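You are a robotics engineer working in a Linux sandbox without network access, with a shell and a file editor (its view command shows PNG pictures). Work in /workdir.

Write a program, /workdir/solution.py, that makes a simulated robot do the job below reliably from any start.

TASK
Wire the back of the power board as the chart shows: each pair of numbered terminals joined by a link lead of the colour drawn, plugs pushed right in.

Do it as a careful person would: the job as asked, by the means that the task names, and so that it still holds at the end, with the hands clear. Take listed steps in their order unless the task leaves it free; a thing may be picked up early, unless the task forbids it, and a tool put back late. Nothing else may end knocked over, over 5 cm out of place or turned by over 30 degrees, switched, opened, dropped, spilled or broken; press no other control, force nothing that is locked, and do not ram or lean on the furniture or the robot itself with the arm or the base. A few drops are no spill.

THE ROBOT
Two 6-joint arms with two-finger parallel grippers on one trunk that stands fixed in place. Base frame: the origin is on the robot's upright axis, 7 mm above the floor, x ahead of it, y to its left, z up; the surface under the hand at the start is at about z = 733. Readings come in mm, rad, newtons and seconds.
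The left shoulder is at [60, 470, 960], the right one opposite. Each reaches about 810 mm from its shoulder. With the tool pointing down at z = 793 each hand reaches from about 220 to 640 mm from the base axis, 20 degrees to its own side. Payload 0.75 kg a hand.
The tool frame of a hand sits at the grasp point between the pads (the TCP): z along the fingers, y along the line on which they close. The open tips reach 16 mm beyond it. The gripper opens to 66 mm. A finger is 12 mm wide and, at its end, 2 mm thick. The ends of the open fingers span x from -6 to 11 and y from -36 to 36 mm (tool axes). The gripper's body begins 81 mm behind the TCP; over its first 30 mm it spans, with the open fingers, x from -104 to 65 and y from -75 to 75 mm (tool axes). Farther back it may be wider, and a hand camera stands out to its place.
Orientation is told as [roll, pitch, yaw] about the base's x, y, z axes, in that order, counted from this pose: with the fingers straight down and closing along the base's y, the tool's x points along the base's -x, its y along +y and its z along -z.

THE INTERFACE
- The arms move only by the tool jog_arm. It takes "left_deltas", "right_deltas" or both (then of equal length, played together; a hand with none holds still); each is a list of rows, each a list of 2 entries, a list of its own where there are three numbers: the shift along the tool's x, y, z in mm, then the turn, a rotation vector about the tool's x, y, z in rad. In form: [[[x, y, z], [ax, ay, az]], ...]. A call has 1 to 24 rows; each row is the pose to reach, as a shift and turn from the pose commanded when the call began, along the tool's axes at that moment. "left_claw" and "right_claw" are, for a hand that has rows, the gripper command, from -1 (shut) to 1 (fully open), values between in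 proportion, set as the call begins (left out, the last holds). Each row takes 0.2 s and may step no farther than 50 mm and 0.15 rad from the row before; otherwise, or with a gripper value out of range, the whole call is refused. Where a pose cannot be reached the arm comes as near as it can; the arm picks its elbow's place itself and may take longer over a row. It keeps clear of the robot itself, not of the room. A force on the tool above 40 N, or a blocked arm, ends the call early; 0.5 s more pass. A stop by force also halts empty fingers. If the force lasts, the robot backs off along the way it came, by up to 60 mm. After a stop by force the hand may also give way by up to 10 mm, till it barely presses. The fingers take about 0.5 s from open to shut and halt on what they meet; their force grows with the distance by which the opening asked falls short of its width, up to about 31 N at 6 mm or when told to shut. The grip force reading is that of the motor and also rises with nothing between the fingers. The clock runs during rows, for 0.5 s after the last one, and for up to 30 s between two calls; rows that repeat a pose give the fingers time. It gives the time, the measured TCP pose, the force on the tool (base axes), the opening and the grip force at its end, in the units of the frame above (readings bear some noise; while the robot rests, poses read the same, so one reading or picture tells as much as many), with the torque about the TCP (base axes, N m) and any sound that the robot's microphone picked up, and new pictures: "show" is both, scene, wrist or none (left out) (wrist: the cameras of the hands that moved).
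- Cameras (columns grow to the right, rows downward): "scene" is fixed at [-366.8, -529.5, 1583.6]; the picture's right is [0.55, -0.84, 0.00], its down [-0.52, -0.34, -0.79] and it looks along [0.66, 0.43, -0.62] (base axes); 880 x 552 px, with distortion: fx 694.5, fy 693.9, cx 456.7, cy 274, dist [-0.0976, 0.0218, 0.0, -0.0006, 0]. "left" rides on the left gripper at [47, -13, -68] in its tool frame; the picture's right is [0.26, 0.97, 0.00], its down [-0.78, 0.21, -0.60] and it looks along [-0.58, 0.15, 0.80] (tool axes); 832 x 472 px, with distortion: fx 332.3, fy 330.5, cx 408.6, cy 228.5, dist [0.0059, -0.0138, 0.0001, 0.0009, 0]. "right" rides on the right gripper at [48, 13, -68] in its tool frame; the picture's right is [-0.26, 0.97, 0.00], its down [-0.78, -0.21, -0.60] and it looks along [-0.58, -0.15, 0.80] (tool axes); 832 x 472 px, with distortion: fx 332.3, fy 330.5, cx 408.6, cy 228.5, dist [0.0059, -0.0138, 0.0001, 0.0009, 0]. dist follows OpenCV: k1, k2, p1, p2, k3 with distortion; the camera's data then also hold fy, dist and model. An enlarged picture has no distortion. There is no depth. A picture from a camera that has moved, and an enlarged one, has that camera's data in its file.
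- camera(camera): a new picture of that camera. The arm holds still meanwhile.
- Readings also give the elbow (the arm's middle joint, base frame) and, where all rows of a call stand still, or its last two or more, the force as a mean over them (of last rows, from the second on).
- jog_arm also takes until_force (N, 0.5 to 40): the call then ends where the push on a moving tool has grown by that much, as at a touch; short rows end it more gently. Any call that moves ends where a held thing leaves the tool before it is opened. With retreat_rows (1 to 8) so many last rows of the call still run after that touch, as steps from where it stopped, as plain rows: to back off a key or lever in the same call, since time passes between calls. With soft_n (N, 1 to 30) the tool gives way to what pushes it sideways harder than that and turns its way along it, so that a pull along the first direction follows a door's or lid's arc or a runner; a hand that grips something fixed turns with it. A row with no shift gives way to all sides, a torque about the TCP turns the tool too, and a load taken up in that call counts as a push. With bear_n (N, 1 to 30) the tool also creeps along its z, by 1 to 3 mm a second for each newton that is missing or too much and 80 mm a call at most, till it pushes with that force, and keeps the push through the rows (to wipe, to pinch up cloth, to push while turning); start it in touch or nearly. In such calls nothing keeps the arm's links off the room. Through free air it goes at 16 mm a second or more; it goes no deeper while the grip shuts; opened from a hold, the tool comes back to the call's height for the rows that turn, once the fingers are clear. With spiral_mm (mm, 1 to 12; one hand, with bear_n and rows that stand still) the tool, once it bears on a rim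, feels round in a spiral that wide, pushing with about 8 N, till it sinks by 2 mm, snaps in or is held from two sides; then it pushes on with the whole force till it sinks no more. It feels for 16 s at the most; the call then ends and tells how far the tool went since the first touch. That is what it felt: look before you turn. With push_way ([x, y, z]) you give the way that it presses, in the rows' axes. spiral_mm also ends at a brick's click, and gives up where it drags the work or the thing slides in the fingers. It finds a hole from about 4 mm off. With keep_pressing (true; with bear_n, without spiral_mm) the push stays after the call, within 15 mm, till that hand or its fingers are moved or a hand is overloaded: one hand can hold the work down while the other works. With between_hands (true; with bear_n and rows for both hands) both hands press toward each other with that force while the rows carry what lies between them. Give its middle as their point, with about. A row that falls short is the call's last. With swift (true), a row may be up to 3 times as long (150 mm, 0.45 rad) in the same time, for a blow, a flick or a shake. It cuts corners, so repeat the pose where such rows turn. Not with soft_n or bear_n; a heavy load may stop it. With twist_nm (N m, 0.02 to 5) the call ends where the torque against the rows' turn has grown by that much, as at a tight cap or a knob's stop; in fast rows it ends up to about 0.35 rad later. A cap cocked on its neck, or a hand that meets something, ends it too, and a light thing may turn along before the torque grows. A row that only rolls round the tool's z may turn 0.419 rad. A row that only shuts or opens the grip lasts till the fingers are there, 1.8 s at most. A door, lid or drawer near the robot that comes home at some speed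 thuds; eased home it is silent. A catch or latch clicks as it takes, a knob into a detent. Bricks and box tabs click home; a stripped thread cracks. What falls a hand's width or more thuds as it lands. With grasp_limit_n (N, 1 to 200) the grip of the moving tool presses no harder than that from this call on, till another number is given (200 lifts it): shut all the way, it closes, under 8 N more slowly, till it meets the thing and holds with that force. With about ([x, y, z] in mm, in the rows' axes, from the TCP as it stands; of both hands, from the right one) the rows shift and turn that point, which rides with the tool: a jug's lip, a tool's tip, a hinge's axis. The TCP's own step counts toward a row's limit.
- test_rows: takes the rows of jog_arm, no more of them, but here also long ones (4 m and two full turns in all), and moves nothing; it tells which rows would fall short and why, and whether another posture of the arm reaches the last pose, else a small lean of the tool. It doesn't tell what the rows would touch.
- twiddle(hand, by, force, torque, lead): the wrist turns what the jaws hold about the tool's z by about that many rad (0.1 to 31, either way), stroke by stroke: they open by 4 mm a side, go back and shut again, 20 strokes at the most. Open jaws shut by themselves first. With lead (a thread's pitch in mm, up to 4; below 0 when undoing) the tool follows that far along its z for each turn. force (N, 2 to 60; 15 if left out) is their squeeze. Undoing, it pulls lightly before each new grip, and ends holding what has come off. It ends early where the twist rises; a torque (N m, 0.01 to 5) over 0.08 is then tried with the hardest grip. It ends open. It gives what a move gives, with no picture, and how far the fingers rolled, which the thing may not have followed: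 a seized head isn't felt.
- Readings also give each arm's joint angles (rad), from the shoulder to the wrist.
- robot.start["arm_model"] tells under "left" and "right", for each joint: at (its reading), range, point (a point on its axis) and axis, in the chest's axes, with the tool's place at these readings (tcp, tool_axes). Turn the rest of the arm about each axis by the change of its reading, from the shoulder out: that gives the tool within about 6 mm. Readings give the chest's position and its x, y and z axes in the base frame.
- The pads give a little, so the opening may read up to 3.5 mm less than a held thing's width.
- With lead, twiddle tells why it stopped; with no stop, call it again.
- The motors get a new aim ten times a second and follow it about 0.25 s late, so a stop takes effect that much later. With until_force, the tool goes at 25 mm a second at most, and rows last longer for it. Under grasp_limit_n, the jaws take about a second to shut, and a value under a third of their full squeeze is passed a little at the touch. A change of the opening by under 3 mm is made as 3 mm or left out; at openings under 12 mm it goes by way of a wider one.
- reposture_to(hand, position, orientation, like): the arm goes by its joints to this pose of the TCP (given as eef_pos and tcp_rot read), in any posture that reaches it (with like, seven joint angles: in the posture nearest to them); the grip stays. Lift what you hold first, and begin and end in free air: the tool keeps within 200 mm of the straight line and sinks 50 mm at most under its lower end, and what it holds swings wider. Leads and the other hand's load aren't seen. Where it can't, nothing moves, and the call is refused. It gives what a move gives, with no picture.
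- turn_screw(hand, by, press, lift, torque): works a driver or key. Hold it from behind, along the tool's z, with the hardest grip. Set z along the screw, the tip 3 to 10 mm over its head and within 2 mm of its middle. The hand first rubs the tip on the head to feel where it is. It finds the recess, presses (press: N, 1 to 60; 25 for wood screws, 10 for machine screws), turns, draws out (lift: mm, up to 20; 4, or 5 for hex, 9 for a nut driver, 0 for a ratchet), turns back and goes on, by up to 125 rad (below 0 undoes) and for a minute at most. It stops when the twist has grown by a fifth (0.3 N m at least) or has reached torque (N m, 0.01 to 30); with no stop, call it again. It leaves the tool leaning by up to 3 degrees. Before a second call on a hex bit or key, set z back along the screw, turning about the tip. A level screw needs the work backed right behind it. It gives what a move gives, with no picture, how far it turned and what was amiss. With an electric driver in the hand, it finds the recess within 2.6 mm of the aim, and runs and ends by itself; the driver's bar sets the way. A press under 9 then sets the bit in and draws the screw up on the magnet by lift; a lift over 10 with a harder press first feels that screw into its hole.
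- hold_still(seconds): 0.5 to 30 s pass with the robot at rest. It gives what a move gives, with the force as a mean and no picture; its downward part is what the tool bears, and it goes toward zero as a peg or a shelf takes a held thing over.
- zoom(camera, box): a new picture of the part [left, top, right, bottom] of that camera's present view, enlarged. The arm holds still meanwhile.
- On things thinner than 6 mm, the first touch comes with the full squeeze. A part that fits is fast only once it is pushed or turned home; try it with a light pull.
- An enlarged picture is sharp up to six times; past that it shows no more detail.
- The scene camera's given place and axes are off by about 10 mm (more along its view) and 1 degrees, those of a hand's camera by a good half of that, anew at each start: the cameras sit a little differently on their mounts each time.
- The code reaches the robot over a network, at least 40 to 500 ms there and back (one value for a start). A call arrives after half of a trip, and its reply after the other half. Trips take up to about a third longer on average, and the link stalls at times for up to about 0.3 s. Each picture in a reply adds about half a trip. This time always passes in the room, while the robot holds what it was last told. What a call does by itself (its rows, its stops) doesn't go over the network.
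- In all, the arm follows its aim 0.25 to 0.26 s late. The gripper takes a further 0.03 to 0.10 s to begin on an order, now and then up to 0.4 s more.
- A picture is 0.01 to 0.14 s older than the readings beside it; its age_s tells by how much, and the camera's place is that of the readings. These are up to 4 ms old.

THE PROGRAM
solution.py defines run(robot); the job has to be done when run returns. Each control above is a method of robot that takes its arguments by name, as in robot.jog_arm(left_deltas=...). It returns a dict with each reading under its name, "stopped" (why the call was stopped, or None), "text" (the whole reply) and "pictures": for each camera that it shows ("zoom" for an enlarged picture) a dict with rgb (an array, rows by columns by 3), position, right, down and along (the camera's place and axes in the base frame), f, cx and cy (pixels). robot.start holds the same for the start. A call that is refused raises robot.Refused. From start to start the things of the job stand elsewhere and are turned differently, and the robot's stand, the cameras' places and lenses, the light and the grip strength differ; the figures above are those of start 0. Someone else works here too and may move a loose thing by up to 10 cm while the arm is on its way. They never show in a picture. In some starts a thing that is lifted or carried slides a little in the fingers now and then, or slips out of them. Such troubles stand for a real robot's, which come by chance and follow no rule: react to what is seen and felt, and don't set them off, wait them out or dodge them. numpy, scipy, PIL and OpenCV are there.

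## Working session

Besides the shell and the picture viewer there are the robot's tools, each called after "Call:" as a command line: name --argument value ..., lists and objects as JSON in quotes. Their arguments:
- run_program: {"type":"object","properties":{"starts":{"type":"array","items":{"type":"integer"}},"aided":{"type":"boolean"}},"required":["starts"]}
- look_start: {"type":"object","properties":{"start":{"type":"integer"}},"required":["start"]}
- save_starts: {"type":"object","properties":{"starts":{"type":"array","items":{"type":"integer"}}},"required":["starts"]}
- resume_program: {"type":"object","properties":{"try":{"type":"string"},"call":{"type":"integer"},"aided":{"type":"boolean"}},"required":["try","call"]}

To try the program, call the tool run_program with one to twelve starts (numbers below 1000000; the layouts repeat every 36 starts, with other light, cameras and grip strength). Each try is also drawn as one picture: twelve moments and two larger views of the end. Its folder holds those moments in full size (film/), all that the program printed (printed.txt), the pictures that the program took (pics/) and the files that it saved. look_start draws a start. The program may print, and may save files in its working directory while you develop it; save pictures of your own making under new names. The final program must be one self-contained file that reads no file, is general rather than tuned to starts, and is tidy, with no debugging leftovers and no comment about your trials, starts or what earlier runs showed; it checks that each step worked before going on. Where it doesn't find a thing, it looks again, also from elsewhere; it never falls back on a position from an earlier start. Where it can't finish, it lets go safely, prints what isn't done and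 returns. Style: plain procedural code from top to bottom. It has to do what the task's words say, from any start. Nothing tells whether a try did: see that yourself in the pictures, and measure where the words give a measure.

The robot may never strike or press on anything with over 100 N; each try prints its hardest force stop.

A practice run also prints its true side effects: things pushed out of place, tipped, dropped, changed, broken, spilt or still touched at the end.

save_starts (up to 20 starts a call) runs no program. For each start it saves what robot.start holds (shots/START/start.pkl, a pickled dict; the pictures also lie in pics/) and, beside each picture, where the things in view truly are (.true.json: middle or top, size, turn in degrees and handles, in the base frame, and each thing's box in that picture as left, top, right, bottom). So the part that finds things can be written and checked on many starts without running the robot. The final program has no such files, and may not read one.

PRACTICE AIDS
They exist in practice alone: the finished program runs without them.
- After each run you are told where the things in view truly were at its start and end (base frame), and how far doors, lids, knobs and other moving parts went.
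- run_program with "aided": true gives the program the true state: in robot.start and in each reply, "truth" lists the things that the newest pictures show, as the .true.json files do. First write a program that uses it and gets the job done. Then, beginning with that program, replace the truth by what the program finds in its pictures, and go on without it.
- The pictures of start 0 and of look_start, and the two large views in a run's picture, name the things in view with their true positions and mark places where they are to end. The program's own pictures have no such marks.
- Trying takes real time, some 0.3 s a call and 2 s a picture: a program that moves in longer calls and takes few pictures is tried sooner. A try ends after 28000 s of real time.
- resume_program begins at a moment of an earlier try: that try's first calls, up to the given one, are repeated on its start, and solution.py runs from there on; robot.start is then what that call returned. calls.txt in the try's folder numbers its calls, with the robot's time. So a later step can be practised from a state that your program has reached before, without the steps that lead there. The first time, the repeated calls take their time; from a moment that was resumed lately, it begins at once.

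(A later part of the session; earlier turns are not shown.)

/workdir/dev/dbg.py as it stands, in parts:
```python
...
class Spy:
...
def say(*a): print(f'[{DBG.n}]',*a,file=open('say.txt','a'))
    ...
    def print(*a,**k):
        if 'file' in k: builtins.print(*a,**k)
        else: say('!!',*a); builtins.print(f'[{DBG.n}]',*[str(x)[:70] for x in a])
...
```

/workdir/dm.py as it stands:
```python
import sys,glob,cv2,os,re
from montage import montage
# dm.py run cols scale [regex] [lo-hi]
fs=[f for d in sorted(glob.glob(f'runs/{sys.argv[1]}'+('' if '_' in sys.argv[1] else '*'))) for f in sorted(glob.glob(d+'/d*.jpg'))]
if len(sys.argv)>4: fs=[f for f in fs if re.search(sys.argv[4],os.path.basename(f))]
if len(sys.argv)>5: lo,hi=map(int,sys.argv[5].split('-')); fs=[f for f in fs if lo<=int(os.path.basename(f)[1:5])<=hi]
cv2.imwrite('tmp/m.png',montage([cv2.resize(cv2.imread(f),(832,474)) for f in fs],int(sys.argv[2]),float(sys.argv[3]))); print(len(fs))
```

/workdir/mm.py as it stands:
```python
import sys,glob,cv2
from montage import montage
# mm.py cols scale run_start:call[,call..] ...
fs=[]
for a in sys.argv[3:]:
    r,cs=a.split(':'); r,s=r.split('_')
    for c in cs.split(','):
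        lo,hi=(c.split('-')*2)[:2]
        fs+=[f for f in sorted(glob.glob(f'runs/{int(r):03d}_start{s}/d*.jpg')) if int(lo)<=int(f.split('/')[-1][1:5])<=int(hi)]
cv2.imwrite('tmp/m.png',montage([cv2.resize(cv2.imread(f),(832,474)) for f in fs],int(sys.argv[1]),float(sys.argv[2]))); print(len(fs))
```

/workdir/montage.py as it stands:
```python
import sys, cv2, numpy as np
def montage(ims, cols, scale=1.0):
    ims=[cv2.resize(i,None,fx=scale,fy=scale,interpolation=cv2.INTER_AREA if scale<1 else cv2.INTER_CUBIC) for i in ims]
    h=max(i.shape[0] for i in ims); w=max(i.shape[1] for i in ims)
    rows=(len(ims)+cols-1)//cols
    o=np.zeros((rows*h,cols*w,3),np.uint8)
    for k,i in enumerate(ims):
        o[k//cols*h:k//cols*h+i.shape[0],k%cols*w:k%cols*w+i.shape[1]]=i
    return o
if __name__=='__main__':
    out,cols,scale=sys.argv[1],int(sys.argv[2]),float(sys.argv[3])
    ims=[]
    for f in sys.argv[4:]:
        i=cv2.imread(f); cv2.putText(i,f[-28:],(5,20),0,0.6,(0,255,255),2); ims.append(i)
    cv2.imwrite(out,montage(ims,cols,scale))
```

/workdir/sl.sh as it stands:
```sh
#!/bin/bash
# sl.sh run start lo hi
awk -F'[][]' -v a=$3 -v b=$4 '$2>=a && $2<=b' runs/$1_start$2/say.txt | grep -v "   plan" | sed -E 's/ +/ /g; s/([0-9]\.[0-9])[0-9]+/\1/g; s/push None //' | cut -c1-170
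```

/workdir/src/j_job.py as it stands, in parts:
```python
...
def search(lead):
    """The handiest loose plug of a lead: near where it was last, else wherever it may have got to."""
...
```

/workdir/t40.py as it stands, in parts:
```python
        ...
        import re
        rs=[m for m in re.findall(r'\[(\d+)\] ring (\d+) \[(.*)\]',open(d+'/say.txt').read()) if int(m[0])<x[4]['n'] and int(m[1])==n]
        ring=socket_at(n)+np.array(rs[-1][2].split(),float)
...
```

View /workdir/tmp/m.png

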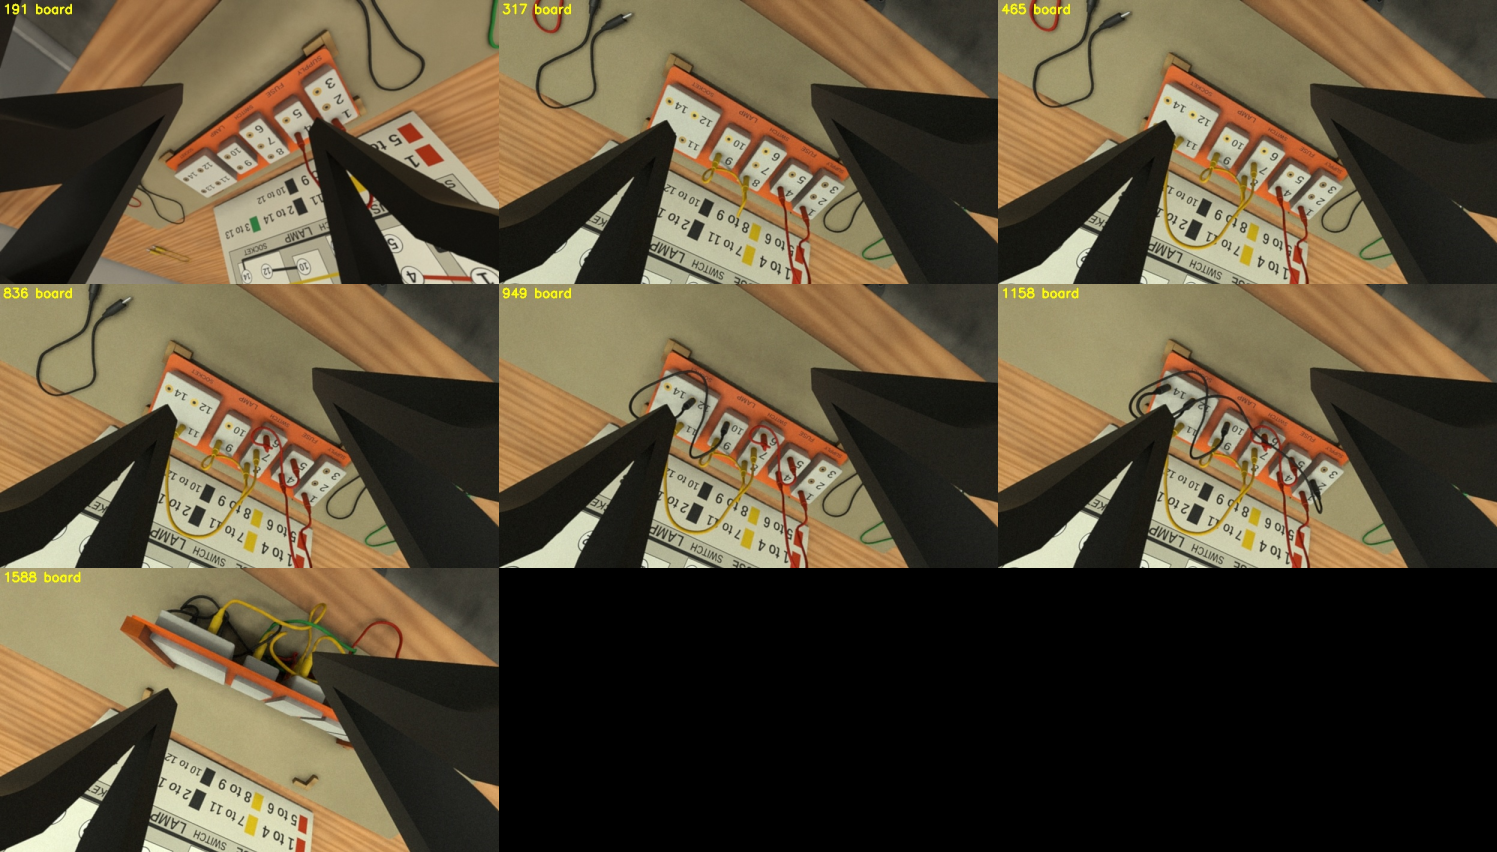

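```bash
cd /workdir && ./sl.sh 039 7 1262 1382 | cut -c1-150
```

```text
[1263] at [-79.8 232.5 -6. ] miss [ 1.3 -0.3 -0.0] F [1.9, 2.9, -3.5] w 7.9
[1263] picked True w 7.9
[1264] held angle 61 y 1.9 out 12.7 tip [22.7 0.8 29.3] s67 w 7.9 world y-35 t88 truth[384.0, 124.0, 792.0] y143.0 t90
[1264] swivel to 13 ()
[1266] at [ -90.6 -102.5 -11.3] miss [2.7 1.0 0.7 ] F [-2.2, -1.1, 2.1] w 7.9
[1267] at [ -70.3 -102.5 -24.4] miss [-0.3 0.1 -0.8] F [-4.2, -1.0, 2.1] w 7.9
[1268] at [ -67.9 -101.5 -32.0] miss [-0.1 0.4 -0.8] F [-3.7, -2.0, 2.2] w 7.9
[1270] at [ -64.4 -117.8 -31.8] miss [-2.4 3.3 1.6] push [0. 0. 0.] F [0.6, 0.9, 2.8] w 8.4
[1272] at [ -64.3 -116.0 -31.5] miss [ 1.2 -0.7 0.3] push [0. 0. 0.] F [-4.4, -1.4, 3.7] w 7.9
[1273] at [ -92.4 -118.6 11.1] miss [-0.4 1.3 -0.3] F [4.7, 1.7, -4.0] w 7.9
[1274] held angle 36 y -0.6 out 15.0 tip [14.5 -0.2 37.5] s71 w 7.9 world y-96 t19 truth[358.0, -216.0, 812.0] y41.0 t20
[1274] swivel to 1 ()
[1275] at [ -87.1 -111.9 -10.4 ] miss [0.3 0.0 0.3 ] F [0.7, 1.1, 0.8] w 7.9
[1276] at [ -65.9 -112.2 -22.9 ] miss [-0.8 -0.2 -0.4] F [-4.0, -1.6, 2.9] w 7.9
[1277] at [ -63.8 -113.0 -30.5] miss [-0.4 -1. -0.2] F [-3.7, -1.2, 2.0] w 7.9
[1279] at [ -63.2 -122.9 -31.6] miss [-0.6 3.9 1.8] push [0. 0. 0.] F [-1.0, 0.7, 1.0] w 8.4
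[1281] at [ -62.6 -121.3 -31.3] miss [ 0.6 -1.4 0.2] push [0. 0. 0.] F [-3.7, -4.2, 4.4] w 7.9
[1282] at [ -86.7 -120.8 12.4] miss [-0.1 0.4 -0.3 ] F [4.2, 2.0, -4.0] w 7.9
[1283] held angle 21 y -0.2 out 14.4 tip [ 9.4 0.2 38.2] s48 w 7.9 world y-59 t14 truth[365.0, -216.0, 814.0] y25.0 t13
[1284] at [ -75.8 -122.0 48.3] miss [-0.3 -0.6 -0.7] F [0.6, 0.0, -1.8] w 7.9
[1285] at [ 19.4 -121.5 43.6] miss [ 0.4 -0.1 0.7] F [-0.3, 0.2, 1.5] w 7.9
[1286] at [ 19.3 -121.6 15.1 ] miss [ 0.3 -0.2 0.2] F [1.1, 0.8, 3.3] w 7.9
[1287] held angle 21 y -0.9 out 14.6 tip [ 9.4 0.1 38.5 ] s15 w 7.9 world y-136 t1 truth[479.0, -222.0, 817.0] y-39.0 t2
[1287] ring 13 [ 3.8 -1.1 0. ]
[1288] at [ 18.1 -124.6 8.0] miss [1.0 0.7 0.1] F [1.1, 0.6, 3.0] w 7.9
[1289] at [ 19.8 -123.4 5.6] miss [2.7 1.8 4.7] push [0. 0. 0.] F [-0.4, -0.5, 9.7] w 7.9
[1290] at [ 19.5 -123.5 10.3] miss [-0.3 -0.0 0.7] push [0. 0. 0.] F [0.1, 0.2, -3.6] w 7.9
[1291] at [ 20.7 -122.6 9.1] miss [0.1 0.4 0.4] F [-4.5, -2.7, 1.3] w 7.9
[1292] at [ 21.6 -122.8 5.4] miss [1.0 0.2 3.3 ] push [-0. -0. -1.5] F [-1.5, -1.4, 8.4] w 7.9
[1293] at [ 21.4 -123.0 9.8] miss [-0.2 -0.2 0.2] push [0. 0. 0.] F [-1.4, 1.7, -5.0] w 7.9
[1294] at [ 21.2 -122.6 10.1] miss [0.8 0.4 1.4] F [5.9, 3.5, -3.1] w 7.9
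[1295] at [ 21.5 -122.3 5.1] miss [1.2 0.7 3.0] push [-0. -0. -1.5] F [-1.5, -1.3, 11.0] w 7.9
[1296] at [ 21.9 -122.4 8.3] miss [ 0.3 -0.1 -1.3] push [0. 0. 0.] F [0.1, -0.6, -3.4] w 7.9
[1297] at [ 20.6 -122.7 8.4] miss [ 0.5 0.5 -0.2] F [5.8, 2.7, -3.0] w 7.9
[1298] at [ 21.7 -123. 4.3] miss [1.6 0.3 2.1] push [-0. -0. -1.5] F [1.3, 0.0, 6.9] w 7.9
[1299] at [ 21.7 -122.9 8.9] miss [-0.0 0.0 -0.7] push [0. 0. 0.] F [-0.3, 0.4, -4.6] w 7.9
[1300] at [ 20.1 -123.3 8.8] miss [0.0 0.0 0.2] F [6.7, 3.5, -3.2] w 7.9
[1301] at [ 20.2 -123.9 3.9] miss [ 0.1 -0.5 1.7] push [-0. -0. -1.5] F [-1.8, -2.2, 8.9] w 7.9
[1302] at [ 21.9 -123.1 3.3] miss [1.6 0.7 1.8] push [-0. -0. -4.] F [1.9, 0.6, 10.3] w 7.9
[1303] at [ 22.1 -123.2 3.2] miss [1.8 0.5 2.3] push [-0. -0. -8.] F [3.9, 2.5, 13.0] w 7.9
[1304] at [ 22.2 -123.3 3.2] miss [1.9 0.5 2.5 ] push [ -0. -0. -12.] F [3.2, 1.2, 16.3] w 7.9
[1305] at [ 21.5 -122.6 8.5 ] miss [-0.7 0.6 -1.1] push [0. 0. 0.] F [0.0, -0.6, -4.9] w 7.9
[1306] at [ 20.3 -123.6 8.8] miss [ 0.2 -0.2 0.2] F [5.9, 3.0, -1.8] w 7.9
[1307] at [ 19.6 -123.6 2.5] miss [-0.4 -0.2 0.3] push [-0. -0. -1.5] F [-1.6, -2.0, 5.7] w 7.9
[1308] at [ 20.6 -123.2 2.1] miss [1.0 0.2 2.1] push [-0. -0. -4.] F [-1.4, -2.2, 9.0] w 7.9
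[1309] at [ 21.2 -123.2 1.8] miss [1.5 0.3 2.2 ] push [-0. -0. -8.] F [2.2, 1.1, 13.3] w 7.9
[1310] at [ 14.9 -127.9 -10.4 ] miss [-4.8 -4.2 -9.7] push [ -0. -0. -12.] F [1.9, 0.2, 9.7] w 8.4
[1311] at [ 14.5 -127.9 -10.6] miss [-0.3 -0. -0.2] push [0. 0. 0.] F [1.8, 1.0, 2.0] w 7.9
[1313] at [ 19.0 -126.1 4.0] miss [-0.6 -0.3 -0.5 ] F [0.1, 0.0, -4.0] w 14.9
[1316] at [ 20.9 -125.1 0.8] miss [0.0 0.0 0.0] F [-6.0, -3.6, 1.1] w 14.9
[1319] at [ 21.7 -124.5 -4.6] miss [-0.2 -0.0 -1.6] F [0.0, 0.2, 2.9] w 14.9
[1320] at [ 21.0 -125.0 -3.5 ] miss [-0.9 -0.5 -0.5 ] F [0.0, -0.8, -4.3] w 14.9
[1321] at [ 22.3 -124.2 -2.4] miss [0.3 0.2 0.5] F [-1.1, -0.7, -1.7] w 14.9
[1324] at [ 23.1 -123.2 -6.9] miss [-0.1 0.6 -0.2] F [-4.7, -3.2, 1.4] w 14.9
[1325] !! Socket 13: a plug's tail could not be taken
[1328] back [-31. -14. -5.] 0.3 0.3
[1335] !! revisit 13
[1338] standing 13 None
[1338] ring 13 None
[1340] standing 13 None
[1340] ring 13 None
[1342] standing 13 None
[1342] ring 13 None
[1342] === FIT green 13 right
[1346] confirm NONE green [ 7. 90. -35.] 0.4
[1347] confirm NONE green [ 37. 99. -35.] 0.3
[1347] survey left green [-97. 240. -35.] []
[1350] confirm NONE green [ 9. 82. -35.] 0.4
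[1350] survey left green [-110. 280. -35.] []
[1352] survey left green [ 30. 290. -35.] []
[1356] confirm green [ 23.9 -141.4 -0.5] [-0.6 -0.6 -0.4] s76 t63 moved [-29.6 25.6 31.5] truth d[-10, -7, 7] t64
[1356] survey right green [-120. 80. -35.] [([24, -141], 0.7)]
[1356] chosen [ 24. -141. -1.] right
[1357] at [ 59.0 -156.6 56.0] miss [ 1.8 -1.2 -2.3] F [9.3, 4.5, -0.1] w 28.1
[1359] at [ 27.4 -123.5 39.3] miss [0.1 2.1 0.8] F [7.7, 4.6, -1.4] w 28.1
[1360] inspect green [ 19.1 -138.5 4.0] [-0.6 -0.6 -0.4] s83 t63 moved [-4.3 2.8 4.2] truth d[-6, -9, 2] t64
[1361] at [ 24.1 -125.2 2.8] miss [-0.3 -0.6 -0.3] F [-5.6, -3.3, 0.5] w 18.0
[1362] at [ 24.7 -125.3 -11.2] miss [ 0.2 -0.7 0.5] push [0. 0. 0.] F [1.1, 0.0, 2.8] w 18.0
[1363] at [ 24.5 -125.2 -12.7] miss [ 0.0 -0.6 1.0] push [0. 0. 0.] F [1.4, 0.2, 3.6] w 18.0
[1364] at [ 23.6 -126.2 -13.7] miss [-0.8 -0.9 -1. ] push [0. 0. 0.] F [2.5, 0.5, 0.5] w 18.0
[1366] at [ 23.6 -126.0 32. ] miss [-0.2 -0.0 -0.2] F [0.3, -0.2, -4.1] w 7.9
[1366] picked True w 7.9
[1367] held angle 73 y 0.0 out 14.2 tip [28.6 -0.2 21.4] s54 w 7.9 world y-228 t73 truth[482.0, -226.0, 838.0] y13.0 t75
[1367] swivel to 13 ()
[1369] at [-98.8 -93.4 -14.8] miss [-2.3 1.5 -0.3] F [-3.9, -1.4, 1.0] w 7.7
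[1370] at [-77.0 -93.5 -28.5] miss [-3.9 0.4 -2.4] F [-5.6, -1.6, -0.3] w 7.7
[1371] at [-71.2 -93.6 -30.4] miss [-0.4 -0.4 3.1] F [-16.0, -9.7, 17.4] w 7.7
[1372] at [-71.0 -93.6 -30.4] miss [-0.2 -0.4 3.1] F [-15.5, -11.7, 18.3] w 7.7
[1373] at [-71.0 -93.6 -30.4] miss [-0.2 -0.4 3.1] F [-13.6, -10.2, 18.1] w 7.7
[1375] at [ -66.4 -116.4 -35.5] miss [-4.2 4.9 -2.7] push [0. 0. 0.] F [3.1, 3.9, -5.4] w 8.4
[1377] at [ -66.4 -114.6 -36.9] miss [ 1.1 -0.5 -1.0] push [0. 0. 0.] F [-6.3, -3.4, 3.0] w 7.9
[1378] at [ -95.8 -116.9 2.9] miss [-1.6 1.6 -3.0] F [0.5, 1.7, -4.4] w 7.9
[1379] held angle 91 y 0.5 out 13.5 tip [29.8 -0.1 11.1] s54 w 7.9 world y-157 t63 truth[357.0, -223.0, 810.0] y131.0 t63
[1379] swivel to 13 ()
[1380] !! Socket 13: stopped in row 6 (right hand): the force on the tool passed its limit at 61 N (the readings are from after the stop); the command
```

```bash
cd /workdir && python3 dm.py 039_start7 4 0.5 'held|inspect|trouble|standing|survey' 1275-1385
```

```text
14
```

View /workdir/tmp/m.png

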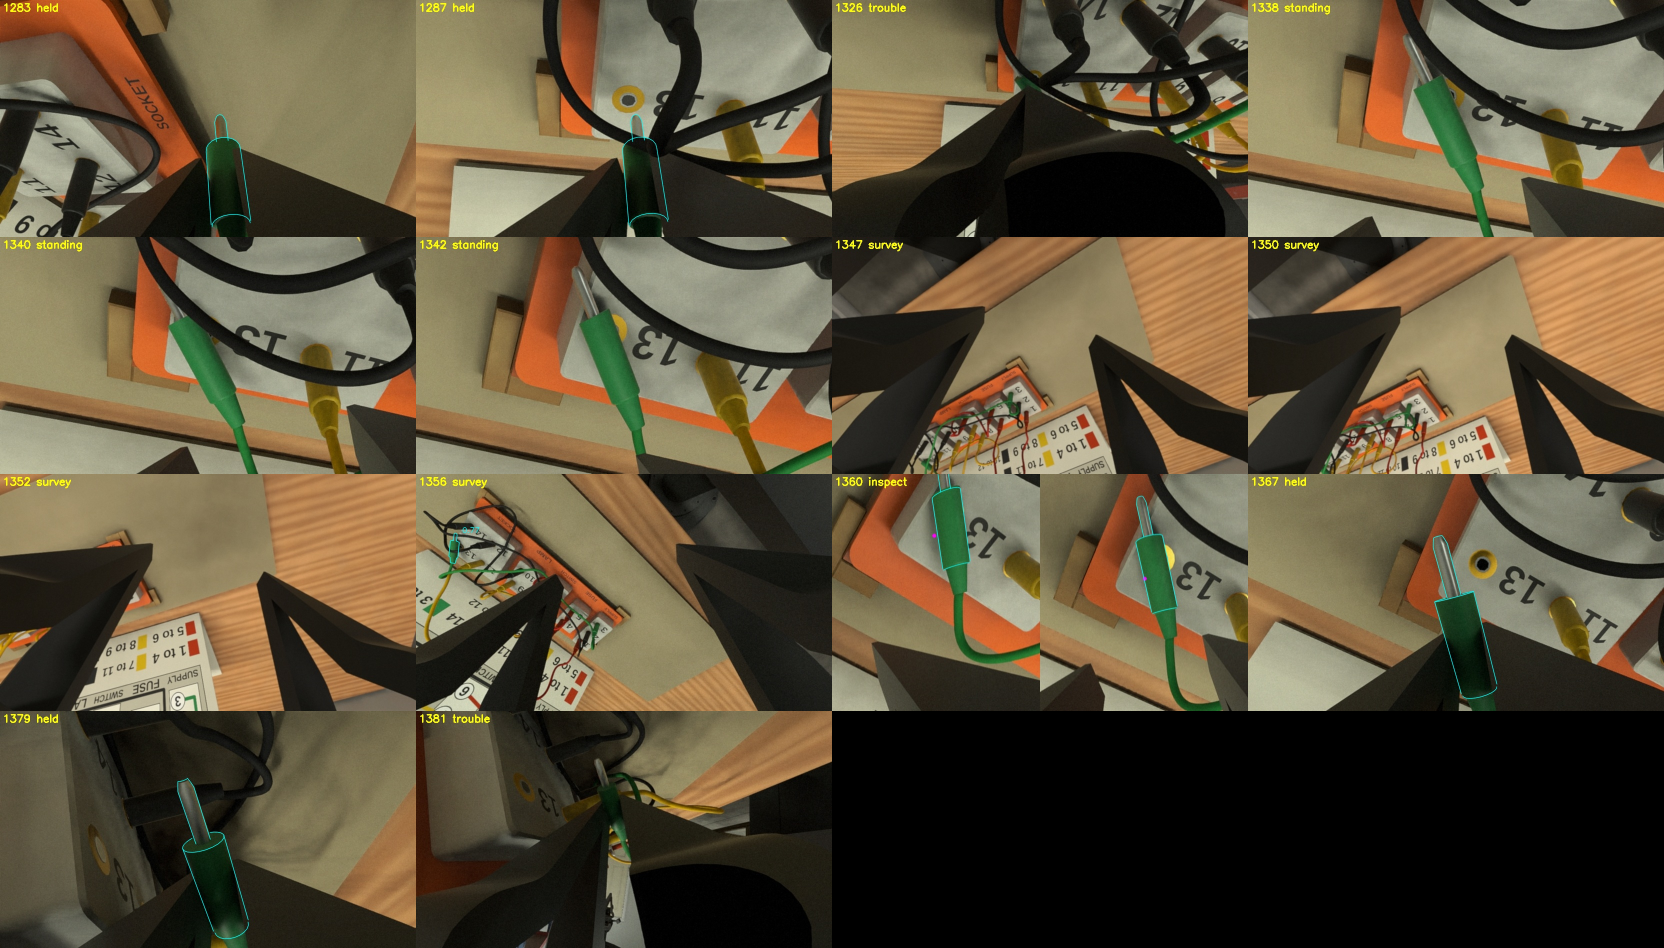

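```bash
cd /workdir && grep '!!\|SEATED\|PRESS' runs/039_start8/say.txt | cut -c1-110 | sed -n '4,16p;28,70p'; ./sl.sh 039 13 995 1082 | cut -c1-120
```

```text
[185] SEATED 4 True cord None [([449.0, 85.0, 808.0], 0)]
[246] PRESS left gap 0.93 lean 0.43 w 6.33 d 593 F 4.9 was 5.5
[254] SEATED 8 True cord None [([462.0, 30.0, 808.0], 0)]
[307] PRESS left gap 1.70 lean 0.37 w 6.33 d 630 F 0.2 was 3.9
[319] PRESS left gap 1.82 lean 0.37 w 6.33 d 630 F 0.5 was 1.7
[325] !! rake True
[340] PRESS left gap 1.71 lean 0.37 w 6.33 d 630 F 0.7 was 1.8
[346] !! rake True
[359] PRESS left gap 1.62 lean 0.37 w 6.33 d 630 F 3.6 was 1.7
[365] !! rake True
[378] PRESS left gap 2.11 lean 0.37 w 6.33 d 630 F -3.2 was 1.7
[384] !! rake True
[398] PRESS left gap 1.53 lean 0.37 w 5.61 d 630 F 4.4 was 1.9
[771] PRESS right gap -0.38 lean 0.20 w 6.33 d 574 F 4.3 was 5.4
[778] SEATED 10 True cord None []
[833] PRESS left gap 0.93 lean 0.32 w 5.92 d 496 F 7.0 was 5.3
[840] SEATED 2 True cord None [([432.0, 136.0, 808.0], 0)]
[915] PRESS right gap 1.81 lean 0.48 w 5.92 d 501 F 3.4 was 5.0
[928] PRESS right gap 1.82 lean 0.48 w 6.12 d 501 F 2.5 was 1.8
[934] !! rake True
[946] PRESS right gap 2.66 lean 0.48 w 6.12 d 501 F 3.2 was 1.8
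[952] !! rake True
[964] PRESS right gap 1.28 lean 0.48 w 5.92 d 501 F 1.4 was 2.2
[970] !! rake True
[982] PRESS right gap 1.08 lean 0.48 w 6.33 d 501 F 5.3 was 1.8
[988] !! rake True
[1000] PRESS right gap 1.91 lean 0.48 w 5.92 d 501 F 1.8 was 1.4
[1008] SEATED 14 False cord [-0.1  1.   0. ] [([415.0, -120.0, 810.0], 2)]
[1063] PRESS left gap 0.96 lean 0.38 w 5.92 d 478 F 4.0 was 4.0
[1070] SEATED 3 True cord None [([405.0, 136.0, 808.0], 0)]
[1146] PRESS right gap 0.16 lean 0.47 w 5.61 d 536 F 2.2 was 5.1
[1153] SEATED 13 True cord None [([457.0, -120.0, 808.0], 1)]
[1159] !! Socket 11 is empty again
[1163] !! revisit 9
[1184] PRESS left gap 1.67 lean 0.32 w 5.20 d 627 F 4.7 was 4.6
[1196] PRESS left gap 0.05 lean 0.32 w 6.33 d 627 F 6.8 was 1.7
[1203] SEATED 9 True cord None [([450.0, -26.0, 808.0], 0)]
[1203] !! revisit 11
[1239] PRESS right gap 2.82 lean 0.32 w 4.69 d 559 F 5.0 was 1.0
[1254] PRESS right gap 2.05 lean 0.32 w 5.41 d 559 F 2.4 was 2.8
[1260] !! rake True
[1275] PRESS right gap 0.24 lean 0.32 w 5.41 d 559 F -0.2 was 2.4
[1282] SEATED 11 True cord None [([458.0, -81.0, 808.0], 1)]
[1282] !! revisit 14
[1301] PRESS right gap 0.97 lean 0.32 w 5.61 d 502 F 3.8 was 4.8
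[1308] SEATED 14 True cord None [([415.0, -120.0, 811.0], 2)]
[1309] !! All seven links are plugged in.
[1328] !! END z 808.0 odd {5: None, 6: None, 10: None, 12: None, 14: np.float64(3.0)}
[995] at [ 14.5 -126.9 10.2] miss [-0.4 0.7 -0.2] F [6.2, 5.1, -1.3] w 8.2
[996] at [ 14.9 -127.0 6.6] miss [-0.0 0.6 3.1] push [0. 0. 0.] F [-3.2, -1.6, 7.8] w 8.2
[997] at [ 15.2 -126.6 9.5] miss [ 0.2 0.3 -1.1] push [0. 0. 0.] F [-0.4, 1.1, -4.8] w 8.2
[998] at [ 18.9 -123.5 8.9] miss [-0.4 0.4 -0.6] F [-6.4, -5.0, -0.4] w 8.2
[999] at [ 19.8 -123.3 3.5] miss [0.4 0.7 0.4] push [-0. -0. -1.5] F [-0.8, -0.3, 3.9] w 8.2
[1000] at [ 20.1 -123.1 2.2] miss [0.2 0.1 1.1] push [-0. -0. -4.] F [-7.3, -6.5, 7.1] w 8.2
[1001] at [ 20.3 -123.4 -0.7] miss [ 0.4 -0.1 -0.5 ] push [-0. -0. -8.] F [2.2, 1.6, 10.4] w 8.2
[1002] at [ 20.5 -123.3 -2. ] miss [ 0.6 -0.0 1.3 ] push [ -0. -0. -12.] F [0.9, 1.1, 20.1] w 8.2
[1003] at [ 20.2 -123.4 -1.6 ] miss [-0.3 -0.1 0.4] push [0. 0. 0.] F [-0.6, 0.3, 4.2] w 8.2
[1005] at [ 22.0 -122.1 11.6] miss [-0.1 -0.2 -0.8 ] F [0.3, -0.1, -4.0] w 15.1
[1007] at [ 22.5 -122.1 11.2] miss [ 0.3 -0.2 -0.5] push [ 0. 0. -12.] F [0.6, 0.7, 16.7] w 5.8
[1008] at [ 22.9 -122.0 10.8] miss [ 0.6 -0.0 -0.4] push [ 0. 0. -19.1] F [3.3, 4.2, 27.8] w 5.8
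[1009] at [ 19.7 -122.9 8.1] miss [-2.4 -1.1 -2.6] push [ 0. 0. -21.7] F [-2.7, -1.6, 25.2] w 5.8
[1010] at [ 21.6 -123.1 7.9] miss [-0.5 -1.2 -0.2] push [ 3. 0. -23.7] F [-3.6, -0.4, 26.6] w 6.0
[1011] at [ 20.7 -122.0 7.5] miss [-1.4 -0.2 -0.3] push [ -3. 0. -25.7] F [2.7, -0.6, 29.3] w 6.0
[1012] at [ 20.6 -121.9 7.5] miss [-1.5 -0.0 0. ] push [ 0. 3. -26.1] F [-0.6, -3.5, 29.6] w 6.0
[1013] at [ 21.4 -123.2 7.6] miss [-0.7 -1.3 0.0] push [ 0. -3. -26.4] F [0.7, 3.2, 29.1] w 6.0
[1014] at [ 21.4 -122.9 7.4] miss [-0.7 -1.0 -0.1] push [ 0. 0. -28.9] F [0.3, 0.0, 31.2] w 6.0
[1015] at [ 21.1 -122.9 8.1] miss [-0.2 0.0 0.6] push [0. 0. 0.] F [0.8, 0.9, 5.0] w 6.0
[1015] PRESS right gap 2.5 lean 0.2 w 6.3 d 567 F 5.0 was 4.6
[1017] at [ 22.8 -122.7 10.0] miss [ 0.6 -0.8 -0.3] F [0.6, 0.8, -4.2] w 14.9
[1018] at [ 22.0 -121.8 10.8] miss [-0.1 0.0 0.4] F [-0.9, -1.0, -3.3] w 14.9
[1020] at [ 22.4 -121.4 10.5] miss [ 0.1 0.4 -0.5] push [ 0. 0. -12.] F [3.9, 2.6, 17.5] w 5.5
[1021] at [ 22.2 -121.4 10.4] miss [ 0.0 0.4 -0.0] push [ 0. 0. -18.7] F [2.2, 2.8, 21.7] w 5.5
[1022] at [ 21.2 -121.9 10.1] miss [-1. -0.0 -0.2] push [ 0. 0. -24.8] F [0.0, 2.0, 27.3] w 5.5
[1023] at [ 22.6 -123.4 9.7] miss [ 0.4 -1.5 -0.4] push [ 6. 0. -27.3] F [-6.6, -0.1, 30.0] w 5.5
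[1024] at [ 20.0 -121.7 8.7] miss [-2.1 0.1 -0.9] push [ -6. 0. -27.3] F [7.3, 1.5, 29.7] w 5.5
[1025] at [ 21.0 -120.2 7.8] miss [-1.1 1.6 -0.9] push [ 0. 6. -27.3] F [0.0, -7.2, 31.3] w 5.8
[1026] at [ 21.7 -123.7 7.5] miss [-0.4 -1.8 -0.2] push [ 0. -6. -26.5] F [-3.4, 3.2, 29.3] w 6.0
[1027] at [ 21.2 -123.2 7.3] miss [-0.9 -1.3 -0.1] push [ 0. 0. -28.9] F [-2.4, -2.2, 31.2] w 6.0
[1028] at [ 21.3 -122.5 8.0] miss [0.0 0.7 0.6] push [0. 0. 0.] F [1.8, 1.4, 3.8] w 6.0
[1028] PRESS right gap 2.4 lean 0.2 w 6.3 d 567 F 3.8 was 2.5
[1030] at [ 16.1 -124.9 6.6] miss [-0.6 1.2 -0.6] F [8.0, 6.2, -2.7] w 17.0
[1031] at [ 22.5 -126.3 -13.3] miss [ 5.8 -0.0 5.3] push [-0. -0. -2.] F [4.0, 3.3, 6.8] w 17.0
[1033] at [ 30.4 -118.1 -15.7] miss [ 0.4 -2.5 2.8] push [1.5 1.2 0. ] F [-13.4, -13.2, 7.1] w 12.7
[1034] at [ 22.4 -122.0 6.8] miss [ 0.9 0.4 -0.4] push [0. 0. 0.] F [7.1, 6.4, -3.3] w 16.8
[1034] !! rake True
[1036] at [ 22.7 -122.1 10.6] miss [ 0.5 -0.2 0.2] F [1.2, 0.2, -2.7] w 16.8
[1038] at [ 22.7 -121.5 10.3] miss [ 0.5 0.3 -0.4] push [ 0. 0. -12.] F [4.4, 3.2, 17.6] w 5.5
[1039] at [ 22.4 -121.7 9.7] miss [ 0.2 0.1 -0.5] push [ 0. 0. -18.6] F [3.8, 2.7, 22.2] w 5.5
[1040] at [ 21.6 -122.5 8.1] miss [-0.5 -0.6 -1.5] push [ 0. 0. -24.5] F [4.1, 3.5, 28.6] w 6.0
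[1041] at [ 22.3 -123.5 7.9] miss [ 0.2 -1.6 -0.2] push [ 5. 0. -26.1] F [-1.5, 2.9, 28.5] w 6.0
[1042] at [ 21.0 -122.2 7.7] miss [-1.1 -0.3 -0.1] push [ -5. 0. -27.0] F [5.7, 0.8, 29.5] w 6.0
[1043] at [ 20.7 -122.0 7.6] miss [-1.4 -0.2 -0.0] push [ 0. 5. -27.3] F [1.5, -3.2, 28.9] w 6.0
[1044] at [ 21.6 -123.4 7.5] miss [-0.5 -1.6 -0.1] push [ 0. -5. -28.0] F [-2.5, 4.5, 29.6] w 6.0
[1045] at [ 21.6 -123.1 7.4] miss [-0.5 -1.2 -0.1 ] push [ 0. 0. -30.2] F [-1.3, -2.9, 31.6] w 6.0
[1046] at [ 21.4 -122.7 8.5] miss [-0.2 0.4 1.0] push [0. 0. 0.] F [-3.3, -2.8, 3.2] w 6.0
[1046] PRESS right gap 2.9 lean 0.2 w 6.3 d 567 F 3.2 was 2.5
[1048] at [ 26.5 -118.9 7.1] miss [ 0.3 -0.1 -0.1] F [-6.8, -6.2, 0.8] w 17.0
[1049] at [ 25.7 -118.6 -16.7] miss [-0.4 0.1 1.9] push [-0. -0. -2.] F [-3.4, -3.5, 6.9] w 17.0
[1051] !! Socket 13: stopped in row 5 (right hand): the held thing left the tool; the commanded pose is now the measured
[1054] back [-20. -30. 0.] 0.2 0.2
[1063] !! revisit 13
[1066] standing 13 0.2 gap -0.4
[1069] at [ 22.5 -123.7 9.0] miss [ 0.9 -1.5 -0.0] F [-5.3, -4.7, 1.0] w 14.6
[1070] at [ 22.6 -121.1 9.6] miss [1.0 1.0 0.6 ] F [-6.1, -4.9, 1.4] w 14.6
[1071] at [ 22.1 -121.7 9.3] miss [0.4 0.4 0.2] F [-2.8, -2.3, 0.5] w 14.6
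[1074] at [ 21.8 -121.1 4.8] miss [-0.7 0.2 -0.4] F [0.1, 1.6, 2.0] w 15.4
[1077] at [ 23.8 -120.8 2.5] miss [ 0.1 -0.2 1.0] F [-5.5, -4.4, 0.5] w 14.9
[1078] at [ 23.4 -120.1 1.7] miss [-0.2 0.4 0.2] F [-6.1, -5.5, 0.9] w 14.9
[1081] at [ 24.2 -119.4 -2.6] miss [-0.4 0.3 -0.3] F [-7.4, -5.0, 1.1] w 14.9
[1082] !! Socket 13: a plug's tail could not be taken
```

```bash
cd /workdir && ls runs/039_start8 | grep 'd0[89]\|d1' | grep 'held\|seated\|standing\|final' | tr '\n' ' '; echo; ls runs/039_start13 | grep 'd09[89]\|d10' | tr '\n' ' '
```

```text
d0808_held.jpg d0812_held.jpg d0840_seated.jpg d0878_held.jpg d0890_held.jpg d0894_held.jpg d1008_seated.jpg d1029_held.jpg d1039_held.jpg d1043_held.jpg d1070_seated.jpg d1108_held.jpg d1118_held.jpg d1122_held.jpg d1153_seated.jpg d1163_final.jpg d1168_standing.jpg d1203_seated.jpg d1208_standing.jpg d1282_seated.jpg d1285_standing.jpg d1308_seated.jpg 
d0981_held.jpg d0990_held.jpg d0994_held.jpg d1052_trouble.jpg d1066_standing.jpg d1083_trouble.jpg d1095_standing.jpg 
```

```bash
cd /workdir && python3 mm.py 3 0.65 39_8:894,1008,1285,1308 39_13:994,1052,1066,1083,1095
```

```text
9
```

View /workdir/tmp/m.png

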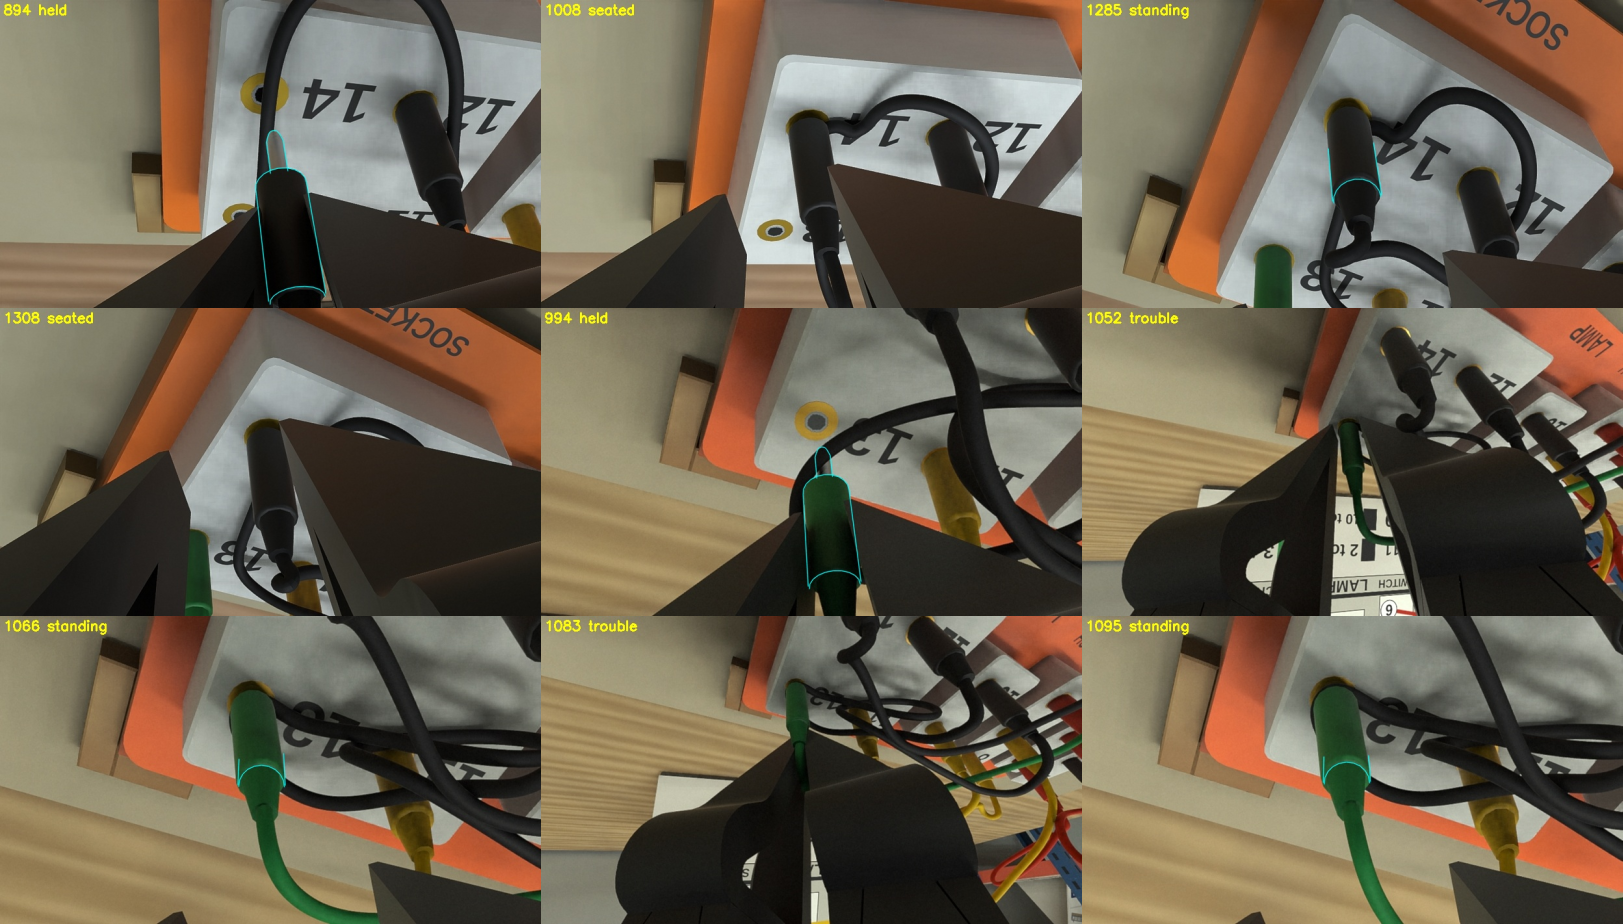

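```bash
cd /workdir && grep -H 'SEATED' runs/03[149]_start*/say.txt | grep -v 'cord None' | grep -v '034_start\(7\|1\|20\)/' | grep cord | sed 's/runs.//; s/.say.txt//' | cut -c1-120; cat > hov.py <<'EOF'
import sys,glob,re,cv2
from montage import montage
# hov.py runglob socket cols scale : the picture at hover over a socket
ims=[]
for d in sorted(glob.glob('runs/'+sys.argv[1])):
    if re.search(r'034_start(7|1|20)$',d): continue
    for l in open(d+'/say.txt'):
        m=re.match(r'\[(\d+)\] ring (\d+) ',l)
        if m and m[2]==sys.argv[2]:
            f=glob.glob(d+'/d%04d_held.jpg'%int(m[1]))
            if f:
                im=cv2.resize(cv2.imread(f[0]),(832,474))[:,116:716].copy(); cv2.putText(im,d[5:],(5,460),0,1,(0,255,255),2); ims.append(im); break
cv2.imwrite('tmp/m.png',montage(ims,int(sys.argv[3]),float(sys.argv[4]))); print(len(ims))
EOF
python3 hov.py '03[49]_*' 13 7 0.42
```

```text
034_start0:[452] SEATED 11 True cord [0.62 0.78 0.  ] [([393.0, -47.0, 796.0], 0)]
034_start10:[647] SEATED 10 True cord [-0.1  1.   0. ] [([504.0, 45.0, 804.0], 0)]
034_start10:[712] SEATED 12 True cord [0.54 0.84 0.  ] [([500.0, -11.0, 804.0], 0)]
034_start12:[662] SEATED 10 True cord [0.52 0.86 0.  ] []
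034_start2:[297] SEATED 8 True cord [-0.1  1.   0. ] [([534.0, -114.0, 794.0], 1)]
034_start2:[778] SEATED 2 True cord [-0.89  0.45  0.  ] [([526.0, -10.0, 794.0], 0)]
034_start26:[703] SEATED 10 True cord [0.65 0.76 0.  ] []
034_start4:[1000] SEATED 13 True cord [-0.23  0.97  0.  ] [([506.0, -189.0, 795.0], 1)]
039_start1:[1243] SEATED 13 False cord [-0.22  0.97  0.  ] [([570.0, -27.0, 792.0], 1)]
039_start14:[917] SEATED 14 True cord [-0.13  0.99  0.  ] [([465.0, -245.0, 793.0], 1)]
039_start15:[599] SEATED 5 True cord [ 0.58 -0.81  0.  ] []
039_start15:[965] SEATED 14 False cord [ 0. -1.  0.] [([465.0, -158.0, 804.0], 0)]
039_start20:[351] SEATED 9 False cord [0.1  0.99 0.  ] [([425.0, -150.0, 793.0], 2)]
039_start5:[1075] SEATED 13 True cord [-0.82  0.57  0.  ] [([507.0, -44.0, 807.0], 0)]
039_start6:[627] SEATED 6 False cord [-0.28  0.96  0.  ] []
039_start6:[721] SEATED 5 True cord [ 0.7  -0.72  0.  ] []
039_start6:[911] SEATED 10 True cord [-0.01 -1.    0.  ] []
039_start7:[834] SEATED 5 True cord [-0.33  0.94  0.  ] []
039_start8:[405] SEATED 9 False cord [-0.94  0.33  0.  ] [([450.0, -25.0, 808.0], 0)]
039_start8:[661] SEATED 5 True cord [ 0.63 -0.77  0.  ] []
039_start8:[1008] SEATED 14 False cord [-0.1  1.   0. ] [([415.0, -120.0, 810.0], 2)]
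21
```

View /workdir/tmp/m.png

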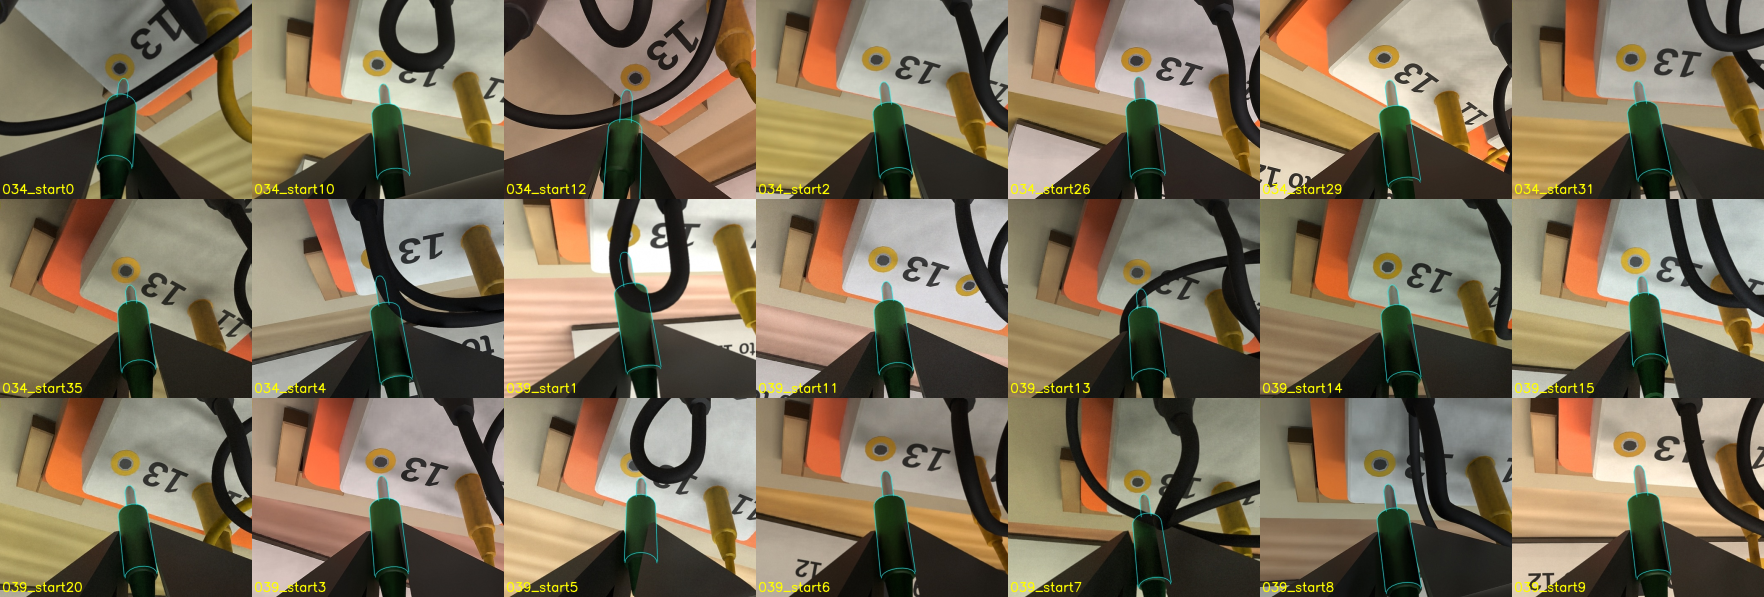

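```bash
cd /workdir && for n in 14 10 9; do python3 hov.py '03[49]_*' $n 11 0.29; cp tmp/m.png tmp/m$n.png; done; python3 -c "
import cv2,numpy as np
cv2.imwrite('tmp/m.png',np.vstack([cv2.imread('tmp/m%d.png'%n) for n in (14,10,9)]))"
```

```text
21
21
21
```

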